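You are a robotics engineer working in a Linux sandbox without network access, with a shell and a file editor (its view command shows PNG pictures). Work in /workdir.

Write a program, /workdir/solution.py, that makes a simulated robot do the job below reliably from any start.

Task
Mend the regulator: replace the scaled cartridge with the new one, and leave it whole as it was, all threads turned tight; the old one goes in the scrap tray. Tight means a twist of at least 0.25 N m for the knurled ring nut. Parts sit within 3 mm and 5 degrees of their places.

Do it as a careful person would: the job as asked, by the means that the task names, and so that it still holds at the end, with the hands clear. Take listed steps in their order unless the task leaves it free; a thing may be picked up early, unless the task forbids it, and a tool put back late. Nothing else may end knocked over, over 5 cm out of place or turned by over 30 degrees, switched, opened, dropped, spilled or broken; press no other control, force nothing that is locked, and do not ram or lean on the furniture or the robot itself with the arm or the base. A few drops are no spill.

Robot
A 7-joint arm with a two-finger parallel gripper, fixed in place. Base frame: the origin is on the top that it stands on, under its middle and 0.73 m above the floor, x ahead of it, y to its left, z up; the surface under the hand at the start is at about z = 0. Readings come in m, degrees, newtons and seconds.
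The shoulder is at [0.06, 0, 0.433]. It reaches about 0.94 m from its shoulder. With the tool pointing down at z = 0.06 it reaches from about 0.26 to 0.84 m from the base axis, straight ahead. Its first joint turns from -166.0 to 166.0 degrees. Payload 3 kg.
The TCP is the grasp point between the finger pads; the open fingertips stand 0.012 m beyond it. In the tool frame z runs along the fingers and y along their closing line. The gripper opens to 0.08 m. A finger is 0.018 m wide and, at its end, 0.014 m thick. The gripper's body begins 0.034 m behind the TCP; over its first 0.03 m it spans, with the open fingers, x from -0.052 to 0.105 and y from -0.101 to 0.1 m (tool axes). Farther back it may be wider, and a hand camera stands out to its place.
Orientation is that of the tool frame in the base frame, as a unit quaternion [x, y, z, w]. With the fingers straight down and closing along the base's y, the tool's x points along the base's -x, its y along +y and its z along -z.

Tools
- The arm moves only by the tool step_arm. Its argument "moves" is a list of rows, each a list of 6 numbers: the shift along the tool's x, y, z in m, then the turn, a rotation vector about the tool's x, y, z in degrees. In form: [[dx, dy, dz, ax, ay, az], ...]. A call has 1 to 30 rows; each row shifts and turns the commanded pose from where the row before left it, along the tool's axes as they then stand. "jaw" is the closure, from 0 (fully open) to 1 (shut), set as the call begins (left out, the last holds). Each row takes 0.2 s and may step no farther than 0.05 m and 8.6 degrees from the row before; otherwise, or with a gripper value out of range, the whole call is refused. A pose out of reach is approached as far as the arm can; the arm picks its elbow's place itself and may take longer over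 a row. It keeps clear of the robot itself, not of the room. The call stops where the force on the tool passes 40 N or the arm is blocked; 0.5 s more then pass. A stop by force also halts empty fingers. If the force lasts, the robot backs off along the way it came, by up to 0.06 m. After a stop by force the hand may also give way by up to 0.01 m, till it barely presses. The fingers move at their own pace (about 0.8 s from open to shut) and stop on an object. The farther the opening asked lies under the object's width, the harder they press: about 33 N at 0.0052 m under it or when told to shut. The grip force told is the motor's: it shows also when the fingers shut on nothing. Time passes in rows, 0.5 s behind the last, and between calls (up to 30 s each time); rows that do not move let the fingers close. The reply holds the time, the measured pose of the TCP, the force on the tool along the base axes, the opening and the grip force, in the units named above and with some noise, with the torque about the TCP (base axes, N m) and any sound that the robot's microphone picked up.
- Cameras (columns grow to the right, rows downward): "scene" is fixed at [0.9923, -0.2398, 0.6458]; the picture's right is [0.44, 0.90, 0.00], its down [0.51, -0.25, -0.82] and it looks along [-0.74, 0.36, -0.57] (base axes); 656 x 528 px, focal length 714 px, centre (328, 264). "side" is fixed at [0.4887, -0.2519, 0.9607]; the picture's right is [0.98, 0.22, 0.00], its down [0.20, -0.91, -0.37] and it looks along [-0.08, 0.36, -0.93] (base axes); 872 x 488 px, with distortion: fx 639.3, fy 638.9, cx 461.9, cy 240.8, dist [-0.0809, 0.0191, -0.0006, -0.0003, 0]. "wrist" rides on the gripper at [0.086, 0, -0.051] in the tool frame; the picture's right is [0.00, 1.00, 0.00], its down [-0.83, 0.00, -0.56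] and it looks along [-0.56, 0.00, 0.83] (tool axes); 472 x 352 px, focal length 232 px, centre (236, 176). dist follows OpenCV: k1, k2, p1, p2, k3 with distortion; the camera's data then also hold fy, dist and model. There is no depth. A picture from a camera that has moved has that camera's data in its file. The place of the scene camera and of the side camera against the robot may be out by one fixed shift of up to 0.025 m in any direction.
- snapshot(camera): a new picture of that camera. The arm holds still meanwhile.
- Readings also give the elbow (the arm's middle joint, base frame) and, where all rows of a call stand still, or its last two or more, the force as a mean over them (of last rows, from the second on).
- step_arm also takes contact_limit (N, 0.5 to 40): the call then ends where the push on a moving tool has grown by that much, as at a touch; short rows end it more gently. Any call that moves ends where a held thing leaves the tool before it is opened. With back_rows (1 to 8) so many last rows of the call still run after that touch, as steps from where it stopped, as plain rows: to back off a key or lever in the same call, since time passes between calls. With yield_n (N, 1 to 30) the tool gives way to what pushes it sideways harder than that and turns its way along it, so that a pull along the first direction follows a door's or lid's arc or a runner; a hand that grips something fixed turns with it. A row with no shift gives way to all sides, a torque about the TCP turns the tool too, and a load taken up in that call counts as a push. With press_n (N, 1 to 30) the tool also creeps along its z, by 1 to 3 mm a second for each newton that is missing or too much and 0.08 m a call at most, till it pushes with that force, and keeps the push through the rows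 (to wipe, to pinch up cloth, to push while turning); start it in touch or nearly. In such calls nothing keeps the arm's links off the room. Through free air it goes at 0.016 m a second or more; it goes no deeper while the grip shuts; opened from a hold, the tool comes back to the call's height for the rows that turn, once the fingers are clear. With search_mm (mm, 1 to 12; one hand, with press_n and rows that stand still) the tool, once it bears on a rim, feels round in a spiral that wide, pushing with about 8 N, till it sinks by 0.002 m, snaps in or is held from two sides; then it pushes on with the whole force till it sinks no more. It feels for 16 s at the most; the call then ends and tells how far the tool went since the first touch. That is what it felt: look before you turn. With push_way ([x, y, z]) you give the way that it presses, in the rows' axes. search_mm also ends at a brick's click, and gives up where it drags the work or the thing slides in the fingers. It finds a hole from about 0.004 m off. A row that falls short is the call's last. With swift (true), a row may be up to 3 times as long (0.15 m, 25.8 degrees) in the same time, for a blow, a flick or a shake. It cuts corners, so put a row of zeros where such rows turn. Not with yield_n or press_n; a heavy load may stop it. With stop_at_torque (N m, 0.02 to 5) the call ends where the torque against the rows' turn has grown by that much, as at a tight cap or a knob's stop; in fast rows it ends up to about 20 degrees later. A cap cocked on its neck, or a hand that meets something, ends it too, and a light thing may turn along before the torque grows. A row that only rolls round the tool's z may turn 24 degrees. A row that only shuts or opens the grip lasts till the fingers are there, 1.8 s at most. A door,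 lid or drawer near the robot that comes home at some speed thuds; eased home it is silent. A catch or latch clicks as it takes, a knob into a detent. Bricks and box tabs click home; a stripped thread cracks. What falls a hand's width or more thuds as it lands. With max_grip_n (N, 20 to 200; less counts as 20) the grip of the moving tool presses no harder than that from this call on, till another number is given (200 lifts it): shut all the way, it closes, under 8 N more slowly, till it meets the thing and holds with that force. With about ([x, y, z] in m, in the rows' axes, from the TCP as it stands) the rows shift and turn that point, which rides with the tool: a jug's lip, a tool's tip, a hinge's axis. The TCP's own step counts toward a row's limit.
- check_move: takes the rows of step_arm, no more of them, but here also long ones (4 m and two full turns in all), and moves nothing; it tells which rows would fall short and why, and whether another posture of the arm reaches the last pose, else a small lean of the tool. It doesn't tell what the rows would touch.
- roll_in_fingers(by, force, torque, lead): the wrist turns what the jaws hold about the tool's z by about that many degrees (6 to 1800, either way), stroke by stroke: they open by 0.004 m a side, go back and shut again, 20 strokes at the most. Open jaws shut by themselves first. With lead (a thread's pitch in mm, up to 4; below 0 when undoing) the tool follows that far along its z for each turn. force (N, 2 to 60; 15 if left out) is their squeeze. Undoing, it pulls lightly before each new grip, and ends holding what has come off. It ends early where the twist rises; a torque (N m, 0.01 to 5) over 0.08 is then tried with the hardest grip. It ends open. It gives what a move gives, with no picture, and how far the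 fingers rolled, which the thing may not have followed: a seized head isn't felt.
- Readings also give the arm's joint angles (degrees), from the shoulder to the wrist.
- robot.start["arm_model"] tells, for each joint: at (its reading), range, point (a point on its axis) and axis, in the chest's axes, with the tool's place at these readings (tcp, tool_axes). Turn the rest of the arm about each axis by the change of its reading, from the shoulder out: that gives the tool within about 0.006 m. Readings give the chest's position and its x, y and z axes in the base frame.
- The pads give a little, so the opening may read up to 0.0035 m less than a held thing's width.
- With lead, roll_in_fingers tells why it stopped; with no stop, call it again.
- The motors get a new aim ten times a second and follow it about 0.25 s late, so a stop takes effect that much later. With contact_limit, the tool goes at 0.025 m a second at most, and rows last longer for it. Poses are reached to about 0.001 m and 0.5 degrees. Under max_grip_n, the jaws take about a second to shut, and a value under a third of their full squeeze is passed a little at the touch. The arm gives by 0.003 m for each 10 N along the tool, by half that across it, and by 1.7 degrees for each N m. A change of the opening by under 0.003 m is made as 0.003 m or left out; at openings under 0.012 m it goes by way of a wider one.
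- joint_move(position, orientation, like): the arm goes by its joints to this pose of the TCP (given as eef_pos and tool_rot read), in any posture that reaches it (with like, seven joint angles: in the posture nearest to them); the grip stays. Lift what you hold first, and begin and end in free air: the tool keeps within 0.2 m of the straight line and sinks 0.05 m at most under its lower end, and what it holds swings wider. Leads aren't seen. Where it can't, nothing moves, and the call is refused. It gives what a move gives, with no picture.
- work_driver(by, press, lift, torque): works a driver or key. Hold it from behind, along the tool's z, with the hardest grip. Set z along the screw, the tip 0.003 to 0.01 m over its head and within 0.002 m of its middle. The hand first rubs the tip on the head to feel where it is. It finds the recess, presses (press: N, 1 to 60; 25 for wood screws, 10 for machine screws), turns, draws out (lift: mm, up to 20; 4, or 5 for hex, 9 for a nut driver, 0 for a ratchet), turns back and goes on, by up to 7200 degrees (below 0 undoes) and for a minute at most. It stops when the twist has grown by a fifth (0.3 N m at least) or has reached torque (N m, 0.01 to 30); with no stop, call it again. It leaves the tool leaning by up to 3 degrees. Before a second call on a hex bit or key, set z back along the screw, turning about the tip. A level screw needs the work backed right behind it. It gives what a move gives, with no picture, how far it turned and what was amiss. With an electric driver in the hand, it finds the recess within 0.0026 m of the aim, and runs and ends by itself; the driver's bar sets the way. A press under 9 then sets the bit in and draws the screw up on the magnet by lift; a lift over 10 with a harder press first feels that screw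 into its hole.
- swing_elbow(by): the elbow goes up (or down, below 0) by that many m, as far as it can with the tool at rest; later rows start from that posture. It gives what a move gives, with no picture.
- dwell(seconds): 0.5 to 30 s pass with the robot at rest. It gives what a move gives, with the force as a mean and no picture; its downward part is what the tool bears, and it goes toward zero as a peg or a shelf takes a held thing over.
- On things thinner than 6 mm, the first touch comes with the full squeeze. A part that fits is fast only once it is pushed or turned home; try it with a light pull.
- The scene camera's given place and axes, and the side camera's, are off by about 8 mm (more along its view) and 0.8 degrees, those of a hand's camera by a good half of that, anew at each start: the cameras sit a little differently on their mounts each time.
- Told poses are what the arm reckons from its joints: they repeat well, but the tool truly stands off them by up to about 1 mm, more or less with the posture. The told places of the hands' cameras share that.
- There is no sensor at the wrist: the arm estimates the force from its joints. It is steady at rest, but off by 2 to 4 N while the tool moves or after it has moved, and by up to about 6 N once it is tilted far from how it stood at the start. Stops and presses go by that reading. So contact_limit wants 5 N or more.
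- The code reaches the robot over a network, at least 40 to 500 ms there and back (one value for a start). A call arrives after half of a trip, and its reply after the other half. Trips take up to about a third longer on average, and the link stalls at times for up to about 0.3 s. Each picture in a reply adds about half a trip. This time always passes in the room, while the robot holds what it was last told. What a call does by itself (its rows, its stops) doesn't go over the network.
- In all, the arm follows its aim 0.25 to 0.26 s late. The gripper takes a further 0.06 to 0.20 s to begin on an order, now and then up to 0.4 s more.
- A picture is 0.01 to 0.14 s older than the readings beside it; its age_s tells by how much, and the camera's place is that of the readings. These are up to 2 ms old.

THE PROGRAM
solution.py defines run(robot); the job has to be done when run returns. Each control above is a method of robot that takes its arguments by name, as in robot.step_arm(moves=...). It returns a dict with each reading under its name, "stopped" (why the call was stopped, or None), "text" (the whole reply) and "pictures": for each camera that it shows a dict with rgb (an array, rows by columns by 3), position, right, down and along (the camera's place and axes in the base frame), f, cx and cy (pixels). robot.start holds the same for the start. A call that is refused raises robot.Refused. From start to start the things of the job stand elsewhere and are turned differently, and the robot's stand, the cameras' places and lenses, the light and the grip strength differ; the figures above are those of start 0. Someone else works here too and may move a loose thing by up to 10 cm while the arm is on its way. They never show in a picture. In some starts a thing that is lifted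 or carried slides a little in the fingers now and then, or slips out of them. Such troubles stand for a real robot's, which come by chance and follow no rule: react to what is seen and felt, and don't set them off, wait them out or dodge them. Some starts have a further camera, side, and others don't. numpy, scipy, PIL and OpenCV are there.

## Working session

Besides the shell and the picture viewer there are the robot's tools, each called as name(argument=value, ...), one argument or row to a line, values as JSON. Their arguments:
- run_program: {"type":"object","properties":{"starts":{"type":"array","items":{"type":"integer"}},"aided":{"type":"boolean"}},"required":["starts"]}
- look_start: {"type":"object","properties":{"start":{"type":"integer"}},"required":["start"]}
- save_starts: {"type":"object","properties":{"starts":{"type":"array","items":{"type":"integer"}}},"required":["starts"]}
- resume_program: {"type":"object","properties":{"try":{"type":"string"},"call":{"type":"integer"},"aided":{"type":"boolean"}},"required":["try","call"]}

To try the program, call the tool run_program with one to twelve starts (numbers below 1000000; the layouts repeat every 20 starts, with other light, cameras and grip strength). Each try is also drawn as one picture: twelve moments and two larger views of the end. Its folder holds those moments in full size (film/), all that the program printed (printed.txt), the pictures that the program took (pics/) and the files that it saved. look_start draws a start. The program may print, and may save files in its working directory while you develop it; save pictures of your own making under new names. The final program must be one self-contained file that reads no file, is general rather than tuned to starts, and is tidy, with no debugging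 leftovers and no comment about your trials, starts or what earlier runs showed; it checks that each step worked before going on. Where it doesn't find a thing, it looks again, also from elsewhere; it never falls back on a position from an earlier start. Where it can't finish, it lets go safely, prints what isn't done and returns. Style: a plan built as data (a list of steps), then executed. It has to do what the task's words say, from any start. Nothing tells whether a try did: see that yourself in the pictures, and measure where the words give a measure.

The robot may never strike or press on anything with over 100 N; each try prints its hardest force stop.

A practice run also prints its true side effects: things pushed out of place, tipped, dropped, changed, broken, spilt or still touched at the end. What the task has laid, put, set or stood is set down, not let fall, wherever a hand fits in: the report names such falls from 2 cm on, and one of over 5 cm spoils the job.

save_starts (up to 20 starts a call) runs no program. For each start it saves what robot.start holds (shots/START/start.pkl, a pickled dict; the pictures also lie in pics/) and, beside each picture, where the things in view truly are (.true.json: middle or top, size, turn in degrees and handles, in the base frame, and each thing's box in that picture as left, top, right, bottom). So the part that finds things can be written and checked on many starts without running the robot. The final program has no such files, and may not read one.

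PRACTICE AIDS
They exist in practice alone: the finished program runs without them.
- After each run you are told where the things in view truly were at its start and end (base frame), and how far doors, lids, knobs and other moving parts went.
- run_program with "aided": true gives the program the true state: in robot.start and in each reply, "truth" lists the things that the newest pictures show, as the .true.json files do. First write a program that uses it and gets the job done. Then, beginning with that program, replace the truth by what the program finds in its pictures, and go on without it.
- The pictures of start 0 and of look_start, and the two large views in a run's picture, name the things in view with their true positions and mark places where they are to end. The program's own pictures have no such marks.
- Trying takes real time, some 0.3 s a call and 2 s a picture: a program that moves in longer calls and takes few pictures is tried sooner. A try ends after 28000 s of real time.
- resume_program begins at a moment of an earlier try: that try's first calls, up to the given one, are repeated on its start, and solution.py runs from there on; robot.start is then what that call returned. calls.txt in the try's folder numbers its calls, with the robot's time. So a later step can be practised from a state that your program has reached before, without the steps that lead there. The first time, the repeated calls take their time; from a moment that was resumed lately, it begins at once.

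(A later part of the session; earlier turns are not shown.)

```bash
cd /workdir && cat src/40_cell.py; cut -c1-200 src/50_picture.py
```

```text
# ---------------------------------------------------------------- the work cell


@dataclass(frozen=True)
class Part:
    seat: float             # the height of its foot in the whole regulator
    grip: float             # how far over its foot it is taken
    sink: float             # how far under that the fingertips end while it stands
    width: float            # the opening in that grip
    righting: float         # the tilt from which it falls back on its foot
    reversible: bool = False


PARTS = {
    "old cartridge": Part(0.035, 0.062, 0.011, 0.0112, 12),
    "new cartridge": Part(0.035, 0.062, 0.011, 0.0112, 12),
    "slip ring": Part(0.078, 0.004, 0.0025, 0.046, 50, True),
    "spring seat": Part(0.082, 0.006, -0.0005, 0.029, 40),
    "spring": Part(0.094, 0.019, 0.008, 0.025, 15, True),
    "spring button": Part(0.128, 0.010, 0.007, 0.026, 20),
    "bonnet": Part(0.087, 0.052, 0.012, 0.037, 15),
}
STACK = ["new cartridge", "slip ring", "spring seat", "spring", "spring button", "bonnet"]
CLEAR, ROOMY = 0.007, 0.025


@dataclass(eq=False)
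class Thing:
    """where is one of regulator (in its place there), bench (upright on it), tray, hand and astray."""
    name: str
    pose: np.ndarray        # in the base frame; while it is in the hand, in the tool frame
    where: str = "bench"
    shape: list = None
    known: bool = True      # whether the pose holds

    def __post_init__(self):
        self.shape = self.shape or SHAPES[self.name]

    @property
    def place(self):
        return self.pose[:3, 3]

    @property
    def points(self):
        return np.vstack([solid.points for solid in self.shape])

    @property
    def corners(self):
        return grid(*zip(self.points.min(0), self.points.max(0)))

    @property
    def bottom(self):
        return moved(self.pose, self.points)[:, 2].min()

    @property
    def core(self):
        """A point in the thing's bulk, in its own frame."""
        return min(self.corners[:, 2].mean(), 0.04) * UP

    @property
    def middle(self):
        return moved(self.pose, [self.core])[0]

    def distance(self, points):
        """From each point to this thing; for far points a lower bound."""
        local, corners = moved(inverse(self.pose), points), self.corners
        distance = length(local - np.clip(local, corners[0], corners[-1]))
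        near = distance < 0.1
        distance[near] = np.min([solid.distance(local[near]) for solid in self.shape], 0)
        return distance

    def balls(self):
        """Balls (x, y, z, radius) that roughly fill a round part."""
        radius, (low, high) = 0.6 * self.corners[-1, 0], self.corners[[0, -1], 2]
        centres = np.vstack([CIRCLE[::4] * radius + z * UP for z in np.linspace(low, high, 4)])
        return np.c_[moved(self.pose, centres), np.full(len(centres), radius)]


def hand_balls():
    """Balls that fill the gripper's body, its camera and the wrist."""
    body = [(0, y, z, r) for y in np.linspace(-0.083, 0.083, 9) for z, r in ((-0.053, 0.021), (-0.085, 0.026))]
    camera = [(0.086, 0, -0.053, 0.022), (0.055, 0, -0.066, 0.018), (-0.03, 0, -0.06, 0.02)]
    return np.array(body + camera + [(0, 0, -0.125, 0.048), (0, 0, -0.17, 0.055), (0, 0, -0.22, 0.06)])


def finger_balls(opening):
    return np.array([(x, side * (opening / 2 + y), z, 0.002) for side in (-1, 1) for x in (-0.007, 0, 0.007)
                     for z, back in ((0.01, 0.012), (0, 0.014), (-0.012, 0.022), (-0.028, 0.028))
                     for y in (0.002, back / 2, back)])


def tip_depth(lean):
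    """How far the fingertips reach under the TCP."""
    return 0.012 * np.cos(np.radians(lean)) + 0.009 * np.abs(np.sin(np.radians(lean)))


class Cell:
    """Where things stand, and how much room that leaves the arm."""

    def __init__(self, start):
        self.kinematics = Kinematics(start)
        self.things = {name: Thing(name, pose(), known=name == "stand") for name in SHAPES}

    def __getitem__(self, name):
        return self.things[name]

    def at(self, where):
        return [thing for thing in self.things.values() if thing.where == where]

    def lost(self):
        return [thing for thing in self.things.values() if not thing.known]

    def besides(self, *things):
        """All other things whose place in the cell is known."""
        return [other for other in self.things.values() if other.known and other.where != "hand" and other not in things]

    def stack(self):
        """The regulator and the parts in it, from the bottom up."""
        return [self["regulator"]] + sorted(self.at("regulator"), key=lambda thing: STACK.index(thing.name)
                                            if thing.name in STACK else -1)

    def seat(self, name):
        return raised(self["regulator"].pose, PARTS[name].seat)

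    @property
    def level(self):
        return self["regulator"].place[2]

    @property
    def floor(self):
        """The hand keeps over this height: that of the bench, or of any lost thing that may stand on it."""
        return self.level + max([0] + [thing.corners[-1, 2] + 0.015 for thing in self.lost()])

    def distance(self, points, things, floor=True):
        flat = points.reshape(-1, 3)
        distances = [thing.distance(flat) for thing in things] + [flat[:, 2] - self.floor] * floor
        return np.min(distances, 0).reshape(points.shape[:-1])

    def gap(self, tools, balls, things, floor=True):
        """For each tool pose, the least distance from balls that ride on the tool to some things."""
        return (self.distance(moved(tools, balls[:, :3]), things, floor) - balls[:, 3]).min(1)

    def room(self, tools, opening, gripped=None):
        """The clearance at each tool pose; a joint near its limit counts like an obstacle.

        Where things are gripped, the fingers may come close to what is firm: the bench, the tray and the regulator."""
        _, joints, margin = self.kinematics.solve(tools)
        forearm = joints[:, 5, None] + np.linspace(0, 0.8, 5)[:, None] * (joints[:, 3] - joints[:, 5])[:, None]
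        things, fingers = self.besides(*gripped or ()), finger_balls(opening)
        gaps = [margin * 1.4 * MM, self.distance(forearm, things).min(1) - 0.07, self.gap(tools, hand_balls(), things)]
        if gripped is None:
            gaps.append(self.gap(tools, np.vstack([fingers] + [thing.balls() for thing in self.at("hand")]), things))
        else:
            firm = [thing for thing in things if thing in self.stack() or thing.name == "tray"]
            gaps.append(self.gap(tools, fingers, [thing for thing in things if thing not in firm], False) + 3 * MM)
            gaps.append(np.where(self.gap(raised(tools, 2 * MM), fingers, firm) > MM, np.inf, 0))
        return np.min(gaps, 0)

    def headroom(self, thing, others):
        """How far a part must go straight up to be well clear of what is round it."""
        bottom, radius = thing.bottom, length(moved(thing.pose, thing.points)[:, :2] - thing.middle[:2]).max()
        points = np.vstack([moved(other.pose, other.points) for other in others])
        close = length(points[:, :2] - thing.middle[:2]) < radius + 0.012
        return max(points[close, 2].max(initial=0) - bottom + 0.025, 0.05)

    def route(self, start, goal, opening, stride):
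        """The lowest clear way up, across and down between two tool poses."""
        best, best_room = None, -np.inf
        enough = min(0.02, self.room(np.array([start, goal]), opening).min() - 2 * MM)
        ways = [self.kinematics.sweep(start, goal, stride)]
        for height in np.arange(max(start[2, 3], goal[2, 3]), 0.5, 0.02):
            up, down = (raised(T, height - T[2, 3]) for T in (start, goal))
            ways.append(line(start, up, stride) + [up] + self.kinematics.sweep(up, down, stride) + [down]
                        + line(down, goal, stride))
        for way in ways:
            fine = np.array([T for a, b in zip([start] + way, way) for T in line(a, b, 0.015)])
            room = self.room(fine, opening).min()
            if room >= enough:
                return way
            if room > best_room:
                best, best_room = way, room
        return best if best_room >= min(enough, 2 * MM) else None
# ---------------------------------------------------------------- pictures

# How each colour looks beside the bench. The means of its brightness, redness and blueness; their spreads;
# how redness goes with brightness; how blueness goes with brightness and with redness.
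COLOURS = np.array([
    [-0.19,  0.02, -0.03,  0.27,  0.03,  0.03, -0.13,  0.03, -1.23],  # bench
    [-1.61,  0.17, -0.03,  0.52,  0.09,  0.17, -0.20, -0.08, -0.97],  # black
    [-0.23, -0.01,  0.07,  0.34,  0.04,  0.04, -0.14,  0.06, -0.93],  # white
    [-0.98,  0.14, -0.14,  0.43,  0.10,  0.11, -0.17, -0.20, -1.79],  # grey
    [-0.62,  0.26, -1.04,  0.34,  0.06,  0.21, -0.19,  0.05, -1.94],  # brass
    [-0.21,  0.17, -1.25,  0.26,  0.04,  0.22, -0.13, -0.13, -4.14],  # yellow
    [-0.86,  1.36,  0.22,  0.32,  0.25,  0.18, -0.30,  0.51,  0.62],  # red
    [-0.98,  0.85, -0.29,  0.25,  0.16,  0.15, -0.37,  0.48,  0.08],  # rust
    [-1.53, -0.66,  0.75,  0.48,  0.28,  0.08,  0.14, -0.16, -0.24],  # blue
    [-0.58,  0.03,  0.02,  0.42,  0.06,  0.06, -0.17, -0.02, -1.20],  # steel
    [-0.91,  0.35, -0.79,  0.36,  0.07,  0.16, -0.18, -0.08, -2.17],  # brown
])
ROUGHNESS = {BENCH: (-2.8, 0.3), STEEL: (-0.9, 0.5)}  # means and spreads; other colours may be smooth or rough


def colour_odds(features):
    """The log likelihood of each colour at each pixel; the last, VAGUE, stands for any of them."""
    odds = []
    for colour, row in enumerate(COLOURS.astype(np.float32)):
        light, red, blue = np.moveaxis(features[..., :3] - row[:3], -1, 0)
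        misses = (light, red - row[6] * light, blue - row[7] * light - row[8] * red)
        square = sum((miss / spread) ** 2 for miss, spread in zip(misses, row[3:6]))
        mean, spread = ROUGHNESS.get(colour, (-1.9, 0.9))
        rough = (1 + ((features[..., 3] - mean) / spread) ** 2 / 5) ** -3 / spread
        odds.append((1 + square / 5) ** -4 / row[3:6].prod() * rough)
    anything = np.mean(odds, 0) + 0.02
    return np.log(np.dstack([0.95 * p + 0.05 * anything for p in odds] + [anything]))


def camera_pose(data):
    axes = np.array([data["right"], data["down"], data["along"]]).T
    return pose(data["position"], Rotation.from_matrix(axes).as_matrix())


class Picture:
    """A picture of the wrist camera, which sits on the tool as mount says."""

    def __init__(self, data, tool, opening, mount):
        self.rgb = data["rgb"].astype(np.float32)
        self.tool, self.mount = tool, mount
        self.hand = [Thing("fingers", tool, shape=finger_shape(opening))]
        self.focal = np.array([data["f"], data.get("fy", data["f"])])
        self.centre = np.array([data["cx"], data["cy"]]) - 0.5
        self.distortion = np.array(data.get("dist", np.zeros(5)), float)
        self.size = np.array(self.rgb.shape[1::-1])
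        self.features = self.describe()
        self.odds = colour_odds(self.features)

    def describe(self):
        """Each pixel's brightness and tints, relative to the bench, and its roughness."""
        red, green, blue = np.moveaxis(cv2.GaussianBlur(self.rgb, (0, 0), 0.7) + 10, -1, 0)
        light = np.log((red + green) / 2)
        disc = cv2.getStructuringElement(cv2.MORPH_ELLIPSE, (9, 9))
        stripes = cv2.morphologyEx(light, cv2.MORPH_CLOSE, disc) - cv2.morphologyEx(light, cv2.MORPH_OPEN, disc)
        stripes = cv2.morphologyEx(cv2.GaussianBlur(stripes, (0, 0), 1), cv2.MORPH_OPEN, disc[1:-1, 1:-1])
        features = np.dstack([light, 2 * (red - green) / (red + green), 2 * (blue - green) / (blue + green),
                              np.log(stripes + 0.05)])
        pixels = grid(*(np.arange(0, n, 8) for n in self.size))
        floor, seen = self.on_level(pixels, 0), features[pixels[:, 1], pixels[:, 0]]
        bench = seen[(length(floor) > 0.25) & (length(floor) < 0.85) & (floor[:, 0] > -0.1)]
        bench = bench if len(bench) > 50 else seen
        bench = bench[(bench[:, 0] > np.percentile(bench[:, 0], 40)) & (bench[:, 3] <= np.percentile(bench[:, 3], 70))]
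        return features - np.median(bench if len(bench) else seen, 0).astype(np.float32) * np.float32([1, 1, 1, 0])

    def on_level(self, pixels, height):
        origin, rays = self.camera[:3, 3], self.rays(pixels)
        return origin + rays * ((height - origin[2]) / np.minimum(rays[:, 2:], -1e-3))

    @property
    def camera(self):
        return self.tool @ self.mount

    def project(self, points):
        p = moved(inverse(self.camera), points)
        xy = p[..., :2] / np.maximum(p[..., 2:], 0.005)
        if self.distortion.any():
            k1, k2, p1, p2, k3 = self.distortion
            r2 = np.minimum((xy * xy).sum(-1, keepdims=True), 1.5)
            xy = xy * (1 + r2 * (k1 + r2 * (k2 + r2 * k3)) + 2 * (xy @ (p2, p1))[..., None]) + r2 * (p2, p1)
        return xy * self.focal + self.centre

    def rays(self, pixels):
        xy = (pixels - self.centre) / self.focal
        if self.distortion.any() and len(xy):
            xy = cv2.undistortPoints(xy[:, None], np.eye(3), self.distortion)[:, 0]
        return unit(np.c_[xy, np.ones(len(xy))]) @ self.camera[:3, :3].T

    def contains(self, pixels, border=0):
        return ((pixels >= border) & (pixels <= self.size - 1 - border)).all(-1)

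    def pixels_round(self, thing, border, count, clipped=True):
        """About so many pixels in a grid that covers a thing, and the grid's shape."""
        corners, beyond = self.project(moved(thing.pose, thing.points)), 0 if clipped else 100
        low, high = np.maximum(corners.min(0) - border, -beyond), np.minimum(corners.max(0) + border, self.size - 1 + beyond)
        stride = max(np.sqrt(np.prod(np.maximum(high - low, 0)) / count), 1)
        columns, rows = (np.arange(a, b, stride) for a, b in zip(low, high))
        return grid(columns, rows), (len(columns), len(rows))

    def render(self, pixels, things):
        """For each pixel: the distance to what it shows, that thing's index (-1: none) and its colour."""
        origin, rays = self.camera[:3, 3], self.rays(pixels)
        depth, owner, colour = np.full(len(rays), np.inf), np.full(len(rays), -1), np.full(len(rays), BENCH)
        for index, thing in enumerate(things):
            inward = inverse(thing.pose)
            o, d = moved(inward, origin[None])[0], rays @ inward[:3, :3].T
            for solid in thing.shape:
                middle = solid.points.mean(0) - o
                reach = middle @ middle - length(solid.points - o - middle).max() ** 2
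                near = np.flatnonzero(d @ middle > np.sqrt(reach)) if reach > 0 else np.arange(len(d))
                if len(near):
                    t = solid.hit(o, d[near])
                    nearer = t < depth[near]
                    near = near[nearer]
                    depth[near], owner[near], colour[near] = t[nearer], index, solid.colour
        return depth, owner, colour

    def outline(self, thing, others):
        """Where a thing's colours end in this picture: pixels, outward normals, points and both colours."""
        def label(pixels):
            depth, owner, colour = self.render(pixels, [thing] + others + self.hand)
            return np.where(owner == 0, colour, colour + 100), depth

        pixels, shape = self.pixels_round(thing, 3, 2500)
        labels, depth = label(pixels)
        index = np.arange(len(pixels)).reshape(shape)
        pairs = np.c_[np.r_[index[1:].ravel(), index[:, 1:].ravel()], np.r_[index[:-1].ravel(), index[:, :-1].ravel()]]
        pairs = pairs[labels[pairs[:, 0]] != labels[pairs[:, 1]]]
        inner, outer = np.where((depth[pairs[:, 0]] < depth[pairs[:, 1]])[:, None], pairs, pairs[:, ::-1]).T
        a, b = labels[inner], labels[outer]
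        keep = (a < VAGUE) & (b % 100 != VAGUE) & (a != b % 100)
        a, b, inside, outside, depth = a[keep], b[keep], pixels[inner[keep]], pixels[outer[keep]], depth[inner[keep]]
        for _ in range(4):
            middle = (inside + outside) / 2
            same = (label(middle)[0] == a)[:, None]
            inside, outside = np.where(same, middle, inside), np.where(same, outside, middle)
        edge = (inside + outside) / 2
        circle = CIRCLE[:, :2]
        round_it = label((edge[:, None] + 1.5 * circle).reshape(-1, 2))[0].reshape(-1, len(circle))
        own, other = round_it == a[:, None], round_it == b[:, None]
        normals = (other * 1.0 - own) @ circle
        keep = (own | other).all(1) & (length(normals) > 8.5) & self.contains(edge, 3)
        points = self.camera[:3, 3] + self.rays(edge[keep]) * depth[keep, None]
        return edge[keep], unit(normals[keep]), points, a[keep], b[keep] % 100

    def sample(self, image, pixels):
        pixels = pixels.astype(np.float32)
        return cv2.remap(image, pixels[..., 0], pixels[..., 1], cv2.INTER_LINEAR, borderMode=cv2.BORDER_REPLICATE)

    def edges(self, thing, others, reach):
        """Points on a thing's outline, their normals, and how far out the picture's edge lies (NaN: none)."""
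        pixels, normals, points, inner, outer = self.outline(thing, others)
        if not len(pixels):
            return points, normals, np.zeros(0)
        steps = np.arange(-reach - 2.5, reach + 2.51, 0.5)
        across = pixels[:, None] + steps[:, None] * normals[:, None]
        along = normals[:, None, ::-1] * (1, -1)
        profile = np.mean([self.sample(self.rgb, across + k * along) for k in (-1, 0, 1)], 0)
        odds = self.look_up(self.odds, across, inner[:, None]) - self.look_up(self.odds, across, outer[:, None])
        inside = np.cumsum(np.tanh(odds / 3), 1)
        # A good edge is steep, with the inner colour on one side of it and the outer on the other.
        rise, steps = profile[:, 4:] - profile[:, :-4], steps[2:-2]
        slope = length(rise)
        before, after = np.pad(inside, ((0, 0), (5, 5)), "edge")[:, :-10], np.pad(inside, ((0, 0), (5, 5)), "edge")[:, 10:]
        parting = ((2 * inside - before - after) / 10)[:, 2:-2]
        strength = np.sqrt(slope / (length(profile[:, 2:-2]) + 20)) * (parting + 0.15)
        peaks = (slope[:, 1:-1] >= slope[:, :-2]) & (slope[:, 1:-1] > slope[:, 2:])
        peaks &= np.abs(steps[1:-1]) <= reach
        merit = np.where(peaks, strength[:, 1:-1] * np.exp(-0.5 * (steps[1:-1] / (reach + 1)) ** 2), 0)
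        rows, best = np.arange(len(pixels)), merit.argmax(1) + 1
        before, at, after = (slope[rows, best + k] for k in (-1, 0, 1))
        offset = steps[best] + 0.25 * (before - after) / np.minimum(before - 2 * at + after, -1e-6)
        return points, normals, np.where(merit.max(1) > 0.08, offset, np.nan)

    def look_up(self, table, pixels, colours):
        column, row = np.moveaxis(np.clip(np.rint(pixels), 0, self.size - 1).astype(int), -1, 0)
        return table[row, column, colours]

    def sensitivity(self, points, normals, frame):
        """How far edge points shift along their normals, in pixels, for each unit twist in a frame."""
        base, small = self.project(points), 1e-5
        shifted = [self.project(moved(frame @ nudge(twist) @ inverse(frame), points)) for twist in small * np.eye(6)]
        return np.einsum("knc,nc->nk", np.array(shifted) - base, normals) / small


def robust_solve(J, offsets, spread, drift, scale):
    """The change that explains most offsets. The unknowns have the prior spread and have changed by drift so far."""
    A, change = J * spread, np.zeros(len(spread))
    prior = -drift / np.maximum(spread, 1e-12)
    for width in (3 * scale, 2 * scale, scale, scale, scale):
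        weight = 0.25 / scale ** 2 / (1 + ((offsets - A @ change) / width) ** 2) ** 2
        change = np.linalg.solve(A.T @ (A * weight[:, None]) + np.eye(len(spread)), A.T @ (weight * offsets) + prior)
    return change * spread


def fit(pictures, thing, others, spread, reaches=(5, 3, 2, 1.5), axes=np.eye(3), mount_spread=np.zeros(6)):
    """Moves a thing, and the camera's mount if it has a spread, till its outline lies on the pictures' edges.

    The spreads are along and about the axes through the thing's middle. Gives the share of the outline that fits."""
    spread, drift, share = np.r_[spread, mount_spread], np.zeros(12), 0.0
    for reach in reaches:
        frame = pose(thing.middle, axes)
        J, offsets = [], []
        for picture in pictures:
            points, normals, offset = picture.edges(thing, others, reach)
            J.append(np.c_[picture.sensitivity(points, normals, frame), -picture.sensitivity(points, normals, picture.camera)])
            offsets.append(offset)
        J, offsets = np.vstack(J), np.concatenate(offsets)
        found = np.isfinite(offsets)
        if found.sum() < 12:
            return 0.0
        change = robust_solve(J[found], offsets[found], spread, drift, 0.3 + 0.2 * reach)
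        drift += change
        thing.pose = frame @ nudge(change[:6]) @ inverse(frame) @ thing.pose
        for picture in pictures:
            picture.mount = picture.mount @ nudge(change[6:])
        share = np.sum(np.abs(offsets[found] - J[found] @ change) < 1) / len(offsets)
    return share
```

```bash
cd /workdir && cat src/52_search.py src/55_eyes.py src/60_hand.py
```

```text
# ---------------------------------------------------------------- searching


class Evidence:
    """How much better each colour explains each pixel of a picture than the known things and the bench do."""

    def __init__(self, picture, known, on_bench):
        self.picture = picture
        pixels = grid(*(np.arange(0.5, n, 2) for n in picture.size[::-1]))[:, ::-1]
        depth, owner, colour = picture.render(pixels, known + picture.hand)
        colour[(owner < 0) & ~on_bench(picture.on_level(pixels, 0))] = VAGUE
        self.depth, colour = (cv2.resize(np.float32(a).reshape((picture.size[::-1] + 1) // 2), picture.size.tolist(),
                                         interpolation=cv2.INTER_NEAREST) for a in (depth, colour))
        explained = picture.odds[..., VAGUE] - 0.5
        for index in np.unique(colour).astype(int):
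            near = cv2.dilate(np.uint8(colour == index), np.ones((3, 3), np.uint8)) > 0
            odds = picture.odds[near]
            explained[near] = np.maximum(explained[near], odds.max(1) if index == VAGUE else odds[:, index])
        self.gain = np.maximum(picture.odds - explained[..., None], -3)

    def in_sight(self, points):
        """The points' pixels, and whether nothing known hides them."""
        pixels = self.picture.project(points)
        depth = self.picture.look_up(self.depth[..., None], pixels, 0)
        return pixels, self.picture.contains(pixels) & (length(points - self.picture.camera[:3, 3]) < depth + 0.004)

    def glimpse(self, thing, points):
        """How much of the thing's colours shows round each point."""
        picture, radius = self.picture, min(thing.corners[-1, 0], 0.04)
        pixels, seen = self.in_sight(points)
        half = picture.focal * radius / length(points - picture.camera[:3, 3])[:, None]
        (left, top), (right, bottom) = (np.clip(pixels + k * half, 0, picture.size).astype(int).T for k in (-1, 1))
        total = 0
        for colour in {solid.colour for solid in thing.shape} - {VAGUE}:
            sums = cv2.integral(np.maximum(self.gain[..., colour] - 0.5, 0))
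            box = sums[bottom, right] - sums[top, right] - sums[bottom, left] + sums[top, left]
            total = total + np.sqrt(np.maximum(box, 0) / (4 * half.prod(1)))
        return total * seen

    def match(self, thing, shifts=np.zeros((1, 3))):
        """For each shift of a thing: its gain summed over its area, the area in sight, and its whole area."""
        picture = self.picture
        pixels, shape = picture.pixels_round(thing, 0, 700, clipped=False)
        depth, owner, colour = picture.render(pixels, [thing])
        on = owner == 0
        points = picture.camera[:3, 3] + picture.rays(pixels[on]) * depth[on, None]
        cell = np.ptp(pixels, axis=0) / np.maximum(np.array(shape) - 1, 1) if len(pixels) else np.zeros(2)
        area = np.prod(cell / picture.focal) * depth[on] ** 2
        pixels, seen = self.in_sight(points + shifts[:, None])
        gain = picture.look_up(self.gain, pixels, colour[on])
        area = area * (colour[on] != VAGUE)
        return np.array([(gain * seen) @ area, seen @ area, np.full(len(shifts), area.sum())])


def match(evidence, thing, shifts=np.zeros((1, 3))):
    return sum(e.match(thing, shifts) for e in evidence)


def hints(evidence, thing, points, count):
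    """The few points round which a thing's colours show best."""
    merit, found = sum(e.glimpse(thing, points) for e in evidence), []
    while len(found) < count and merit.max() > 0:
        found.append(points[merit.argmax()])
        merit[length(points - found[-1]) < 2 * min(thing.corners[-1, 0], 0.04)] = 0
    return found


def guesses(evidence, thing, attitudes, shifts):
    """Tries a thing in each attitude round its middle, never sunk into the bench. The best comes first."""
    found = []
    for attitude in attitudes:
        guess = replace(thing, pose=pose(thing.middle) @ attitude @ pose(-thing.core))
        tried = shifts + np.maximum(-guess.bottom - shifts[:, 2:] - MM, 0) * UP
        gain = match(evidence, guess, tried)[0]
        guess.pose = pose(tried[gain.argmax()]) @ guess.pose
        found.append((gain.max(), guess))
    return [guess for _, guess in sorted(found, key=lambda entry: -entry[0])]


def shifts_within(reach, step, level=True):
    steps = np.arange(-reach, reach + step / 2, step)
    return grid(steps, steps, [0.0] if level else steps)


def attitudes_of(step):
    """A round part standing, upside down and tilted every way, about so many degrees apart."""
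    tilts = np.arange(0, 181, step)
    counts = np.maximum(np.round(360 / step * np.sin(np.radians(tilts))), 1).astype(int)
    return [turned("z", 360 * k / count) @ turned("y", angle) for angle, count in zip(tilts, counts) for k in range(count)]


def likeness(evidence, guess, share):
    """How well a guess explains the pictures, given the share of its outline that fits; 0 if it does not convince."""
    gain, seen, whole = match(evidence, guess)[:, 0]
    guess.stats = np.round([share, gain / max(seen, 1e-9), seen / max(whole, 1e-9)], 2)
    return gain * (1 + share) if share > 0.5 and gain > 0.3 * seen and seen > 0.3 * whole else 0


def examine(evidence, thing, known, hint):
    """The thing, in the pose near a hint that best explains the pictures, or None."""
    if thing.name in PARTS:
        rounds = ((attitudes_of(60), shifts_within(0.012, 0.006, False)), (attitudes_of(22.5), shifts_within(0.006, 0.003, False)))
        spread, count = (0.003, 0.003, 0.003, 0.15, 0.15, 0.15), 8
    else:
        rounds = ((turned("z", np.arange(0, 360, 20)), shifts_within(0.05, 0.01)),
                  (turned("z", np.arange(0, 360, 10)), shifts_within(0.012, 0.004)))
        spread, count = (0.005, 0.005, 0.002 * (thing.name == "regulator"), 0, 0, 0.1), 3
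    found = []
    for shape in NUT_LOOSE.values() if thing.name == "bonnet" else [thing.shape]:
        best = [replace(thing, pose=pose(hint - thing.core), shape=shape)]
        for attitudes, shifts in rounds:
            best = guesses(evidence, best[0], attitudes, shifts)[:count]
        found += best
    merits = [likeness(evidence, guess, fit([e.picture for e in evidence], guess, known, spread)) for guess in found]
    return found[np.argmax(merits)] if max(merits) > 0 else None


def grain(picture):
    """The way that the edges run at each pixel, as a doubled angle in a complex number, whatever their contrast."""
    image = np.log(cv2.GaussianBlur(picture.rgb, (0, 0), 1.2) + 15)
    rise = sum(way * slope for way, slope in zip((1j, 1), np.gradient(image, axis=(0, 1))))
    return (rise ** 2).sum(2, keepdims=True) / ((np.abs(rise) ** 2).sum(2, keepdims=True) + 0.002)


class Keepsake:
    """How a part looks in the fingers, to tell later whether it has slid."""

    def __init__(self, picture, thing):
        held = replace(thing, pose=picture.tool @ thing.pose)
        pixels, shape = picture.pixels_round(held, 4, 40000)
        pixels = pixels.round()
        depth, owner, colour = (a.reshape(shape) for a in picture.render(pixels, [held] + picture.hand[:1]))
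        loose = (owner == 1) | (colour == BRASS) & (thing.name == "bonnet")
        depth = cv2.erode(np.float32(depth), np.ones((7, 7), np.uint8)).ravel()
        own = np.isfinite(depth) & (cv2.dilate(np.uint8(loose), np.ones((9, 9), np.uint8)).ravel() == 0)
        self.points = moved(inverse(picture.tool), picture.camera[:3, 3] + picture.rays(pixels[own]) * depth[own, None])
        self.grain = picture.look_up(grain(picture), pixels[own], 0)

    def slide(self, picture):
        """The shift, in the tool frame, that brings the part's edges onto those of a later picture."""
        shifts = np.outer(np.arange(0, 0.03, 0.0005), -picture.tool[2, :3])
        pixels = picture.project(moved(picture.tool, self.points + shifts[:, None]))
        agreement = (picture.look_up(grain(picture), pixels, 0) @ self.grain.conj()).real / np.sum(np.abs(self.grain) ** 2)
        self.stats = agreement
        return shifts[agreement.argmax()] * (agreement.max() > max(agreement[0] + 0.1, 0.25))
# ---------------------------------------------------------------- the eyes

WORK_AREA = np.array([(-0.55, -0.29), (0.55, 0.42)])  # corners of the bench top to be searched, in the regulator's frame


class Eyes:
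    """Keeps the cell's things where the pictures show them."""

    def __init__(self, robot, arm, cell):
        self.robot, self.arm, self.cell = robot, arm, cell
        self.bracket = self.mount = inverse(arm.tool) @ camera_pose(robot.start["pictures"]["wrist"])

    def picture(self, reply=None):
        data = (reply or self.robot.snapshot(camera="wrist"))["pictures"]["wrist"]
        tool = pose(self.arm.tool[:3, 3], (camera_pose(data) @ inverse(self.bracket))[:3, :3])
        picture = Picture(data, tool, self.arm.opening, self.mount)
        picture.hand += [replace(thing, pose=tool @ thing.pose) for thing in self.cell.at("hand")]
        return picture

    def on_bench(self, points):
        if not self.cell["regulator"].known:
            return (length(points) > 0.2) & (length(points) < 0.9)
        local = moved(inverse(self.cell["regulator"].pose), points)[:, :2]
        return ((local > WORK_AREA[0]) & (local < WORK_AREA[1])).all(1)

    def search(self, thing, pictures, near=None):
        """Looks for a thing all over some pictures, or near a point. Tells whether it was found."""
        known = self.cell.besides(thing)
        evidence = [Evidence(picture, known, self.on_bench) for picture in pictures]
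        levels = self.cell.level + (np.arange(0.012, 0.16, 0.015) if thing.name in PARTS else thing.core[2:])
        points = grid(*[np.arange(-0.9, 0.9, 0.008)] * 2, levels)
        points = points[self.on_bench(points) if near is None else length(points - near) < 0.04]
        if thing.name in PARTS:
            points = points[(points[:, 2] < 0.045) | (self.cell.distance(points, known, False) < 0.03)]
        for hint in hints(evidence, thing, points, 6 if near is None else 2):
            good = [e for e in evidence if e.in_sight(hint[None])[1][0]]
            good = sorted(good, key=lambda e: length(e.picture.camera[:3, 3] - hint))[:4]
            found = examine(good, thing, known, hint)
            if found:
                thing.pose, thing.shape, thing.stats = found.pose, found.shape, found.stats
                return True
        return False

    def calibrate(self, pictures):
        """Fits the regulator and the camera's mount to pictures from several sides."""
        regulator = self.cell["regulator"]
        share = fit(pictures, regulator, [], (0.005, 0.005, 0.002, 0, 0, 0.03), (10, 7, 5, 3, 2, 1.5, 1.5),
                    mount_spread=(0.004, 0.004, 0.005, 0.01, 0.01, 0.01))
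        regulator.stats = share
        if share < 0.7:
            raise Trouble("the pictures of the regulator do not agree")
        self.mount = pictures[0].mount

    def locate(self, thing, picture, reach=0.008):
        """Corrects a thing's place over the bench from one picture. Tells whether it is there."""
        known, guess = self.cell.besides(thing), replace(thing)
        evidence = [Evidence(picture, known, self.on_bench)]
        if reach:
            shifts = shifts_within(reach, reach / 4)
            guess.pose = pose(shifts[match(evidence, guess, shifts)[0].argmax()]) @ guess.pose
        spread = reach / 4 + 0.0007
        there = likeness(evidence, guess, fit([picture], guess, known, (spread, spread, 0, 0, 0, 0))) > 0
        thing.stats = guess.stats
        if there:
            thing.pose = guess.pose
        return there

    def align(self, picture):
        """Shifts the regulator, with all that is in it, to where it shows from the arm's present posture."""
        regulator = self.cell["regulator"]
        guess = replace(regulator)
        if fit([picture], guess, self.cell.besides(regulator), (0.0007, 0.0007, 0, 0, 0, 0), (3, 2, 1.5)) > 0.6:
            shift = pose(guess.place - regulator.place)
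            for thing in self.cell.stack():
                thing.pose = shift @ thing.pose

    def review(self, picture, trusted):
        """Marks loose things as lost if the bare bench shows where they should be."""
        things = self.cell.besides()
        pixels = grid(*(np.arange(0.0, n, 3) for n in picture.size))
        _, owner, colour = picture.render(pixels, things + picture.hand)
        bare = picture.look_up(picture.odds, pixels, BENCH) > picture.look_up(picture.odds, pixels, colour)
        for index, thing in enumerate(things):
            telling = (owner == index) & (colour != VAGUE) & (colour != WHITE)
            if thing not in trusted + self.cell.stack() and telling.sum() >= 40:
                thing.bare = bare[telling].mean()
                if bare[telling].mean() > 0.6:
                    thing.known = False

    def note_hold(self, thing):
        """Takes over a part that has just been gripped and still rests where it was."""
        picture = self.picture()
        hold = centred(inverse(picture.tool) @ thing.pose, PARTS[thing.name].grip)
        thing.pose, thing.where = hold, "hand"
        self.keepsake = Keepsake(picture, thing)
        thing.shape = SHAPES[thing.name]

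    def check_hold(self, thing, picture):
        """Corrects a held part's pose if it has slid in the fingers. Tells how far it has."""
        slide = self.keepsake.slide(picture)
        thing.stats = self.keepsake.stats[0].round(2), self.keepsake.stats.max().round(2)
        thing.pose = pose(slide) @ thing.pose
        self.keepsake = Keepsake(picture, thing)
        return length(slide)


def centred(hold, grip):
    """A part's pose in the tool frame once the closing fingers have pushed it to their middle."""
    point, axis = hold[:3, 3] + grip * hold[:3, 2], unit(hold[:3, 2] * (1, 0, 1))
    across = unit(np.cross(axis, hold[:3, 0]))
    return pose(point * (1, 0, 1) - grip * axis, np.array([np.cross(across, axis), across, axis]).T)
# ---------------------------------------------------------------- getting about and looking

HEADINGS = np.arange(-180, 180, 15.0)
TOUCH = 8  # newtons


class Scout:
    """Moves the hand through free air and finds things."""

    def __init__(self, robot):
        self.arm = Arm(robot)
        self.cell = Cell(robot.start)
        self.eyes = Eyes(robot, self.arm, self.cell)
        self.trusted = []  # things that were searched for within the present step

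    def travel(self, goal, opening=None):
        stride = 0.03 if self.arm.load else 0.045
        way = self.cell.route(self.arm.aim, goal, max(opening or 0, self.arm.opening), stride)
        if way is None:
            raise Setback("there is no clear way for the hand")
        stop = self.arm.follow(way + [goal], opening)
        if stop:
            raise Setback(f"the arm stopped on its way: {stop}")
        self.arm.trim()

    def rise(self):
        """Goes straight up till the hand, with its load, is clear of everything."""
        heights = np.arange(0.02, 0.26, 0.01)
        room = self.cell.room(raised(self.arm.aim, heights), self.arm.opening)
        self.arm.move(raised(self.arm.aim, heights[np.argmax(np.minimum(room, ROOMY))]), 0.005, contact_limit=2 * TOUCH)

    def merit(self, tools, room):
        """Roomy poses are best, then those that are easy on the wrist and near at hand."""
        kinematics = self.cell.kinematics
        effort = np.abs(kinematics.roll(tools) - kinematics.roll(self.arm.tool)) + 2 * np.abs(kinematics.solve(tools)[0][:, 4])
        return np.minimum(room, ROOMY) - effort * 0.02 * MM

    def view(self, point, distance, headings=HEADINGS, leans=(0, 15, 30)):
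        """Pictures a point from at least so far off, past what stands round it. Gives a list of one picture, or of none."""
        opening = None if self.arm.load else FULL_OPENING
        for far in distance + np.arange(0, 0.21, 0.04):
            tools = pointing(*grid(headings, leans).T)
            cameras = tools @ self.eyes.mount
            tools = pose(point - far * cameras[:, :3, 2] - cameras[:, :3, 3]) @ tools
            sight = point - np.arange(0.03, 0.15, 0.01)[:, None] * cameras[:, None, :3, 2]
            hidden = self.cell.distance(sight, self.cell.besides(), False).min(1) < 2 * MM
            room = self.cell.room(tools, FULL_OPENING)
            merit = np.where(room > 2 * CLEAR, self.merit(tools, room) - 0.02 * hidden, -np.inf)
            if np.isfinite(merit.max()) and self.cell.route(self.arm.aim, tools[merit.argmax()], FULL_OPENING, 0.045):
                self.travel(tools[merit.argmax()], opening)
                return [self.eyes.picture()]
        return []

    def views(self, point, distance, sides, leans=(0, 15, 30)):
        """Pictures of a point from some sides, given in degrees from that of the arm."""
        return [picture for side in sides
                for picture in self.view(point, distance, bearing(point) + side + np.arange(-30, 31, 15), leans)]

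    def look(self):
        """A picture from where the hand is, and a check that the loose things in it have not been moved."""
        picture = self.eyes.picture()
        self.eyes.review(picture, self.trusted)
        return picture

    def survey(self):
        """Finds the regulator and all that is round it, and learns how the camera sits on the hand."""
        regulator, leaflet = self.cell["regulator"], self.cell["leaflet"]
        regulator.shape = SHAPES["regulator"] + bonnet_shape(-23, PARTS["bonnet"].seat / MM)
        self.find_regulator(regulator)
        for name in PARTS.keys() - {"new cartridge"}:
            self.cell.things[name] = Thing(name, self.cell.seat(name), "regulator")
        middle = raised(regulator.pose, 0.05)[:3, 3]
        pictures = self.views(middle, 0.42, (0,))
        try:
            self.find(leaflet, pictures)
        except Trouble:
            del self.cell.things["leaflet"]
        close = self.views(middle, 0.22, (90, 180, -90), (0, 15)) + self.views(middle, 0.24, (-45, 45), (45, 60))
        self.eyes.calibrate(pictures + close)
        regulator.shape = SHAPES["regulator"]
        for thing in self.cell.at("regulator"):
            thing.pose = self.cell.seat(thing.name)
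        if leaflet.known:
            self.eyes.search(leaflet, pictures + close, leaflet.middle)
        for thing in self.cell.lost():
            self.find(thing, pictures + close)
        return True

    def find_regulator(self, regulator):
        pictures, ahead = [self.eyes.picture(self.arm.reply)], bearing(self.arm.tool[:3, 3])
        for side in (0, -45, 45, -90, 90, -135, 135):
            heading = np.clip(ahead + side, -140, 140)
            self.travel(turned("z", heading) @ pose((0.4, 0, 0.45)) @ pointing(0, 15), FULL_OPENING)
            pictures.append(self.eyes.picture())
            if self.eyes.search(regulator, pictures[-2:]):
                regulator.known = True
                return
        raise Trouble("the regulator is nowhere to be seen")

    def find(self, thing, pictures=()):
        """Looks for a lost thing: in the pictures at hand, round where it was, then all over the bench."""
        lookouts = moved(self.cell["regulator"].pose, [(0, 0, 0), (0.2, 0.1, 0), (-0.2, 0.1, 0), (-0.2, -0.15, 0),
                                                       (0.2, -0.15, 0), (0, 0.25, 0)])
        self.trusted.append(thing)
        for point in [None] * bool(pictures) + [thing.middle] * bool(thing.place.any()) + list(lookouts):
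            if point is not None:
                pictures = self.views(point, 0.3, (-60, 60))
            if not self.eyes.search(thing, pictures):
                continue
            if thing.name in PARTS:
                if not self.eyes.search(thing, self.views(thing.middle, 0.16, (-110, 0, 110), (-15, 0, 15)), thing.middle):
                    continue
                self.classify(thing)
            thing.known = True
            return
        raise Trouble(f"the {thing.name} is nowhere to be seen")

    def classify(self, thing):
        """Says where a part that has just been found is, and squares its pose if it stands properly."""
        if PARTS[thing.name].reversible and tilt(thing.pose) > 90:
            thing.pose = thing.pose @ pose(2 * thing.core) @ turned("x", 180)
        upright, height, tray = tilt(thing.pose) < 5, thing.place[2] - self.cell.level, self.cell["tray"]
        inside = tray.known and (np.abs(moved(inverse(tray.pose), [thing.middle])[0]) < (0.062, 0.052, 0.05)).all()
        if upright and length(thing.place - self.cell.seat(thing.name)[:3, 3]) < 0.0028:
            thing.where, height = "regulator", PARTS[thing.name].seat
        elif inside:
            thing.where = "tray" if thing.where == "tray" else "astray"
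        elif upright and abs(height) < 0.0025:
            thing.where, height = "bench", 0
        else:
            thing.where = "astray"
        if thing.where in ("regulator", "bench"):
            thing.pose = pose((*thing.middle[:2], self.cell.level + height)) @ turned("z", bearing(thing.pose[:3, 0]))
            thing.shape = shape_at(thing.name, thing.where)
```

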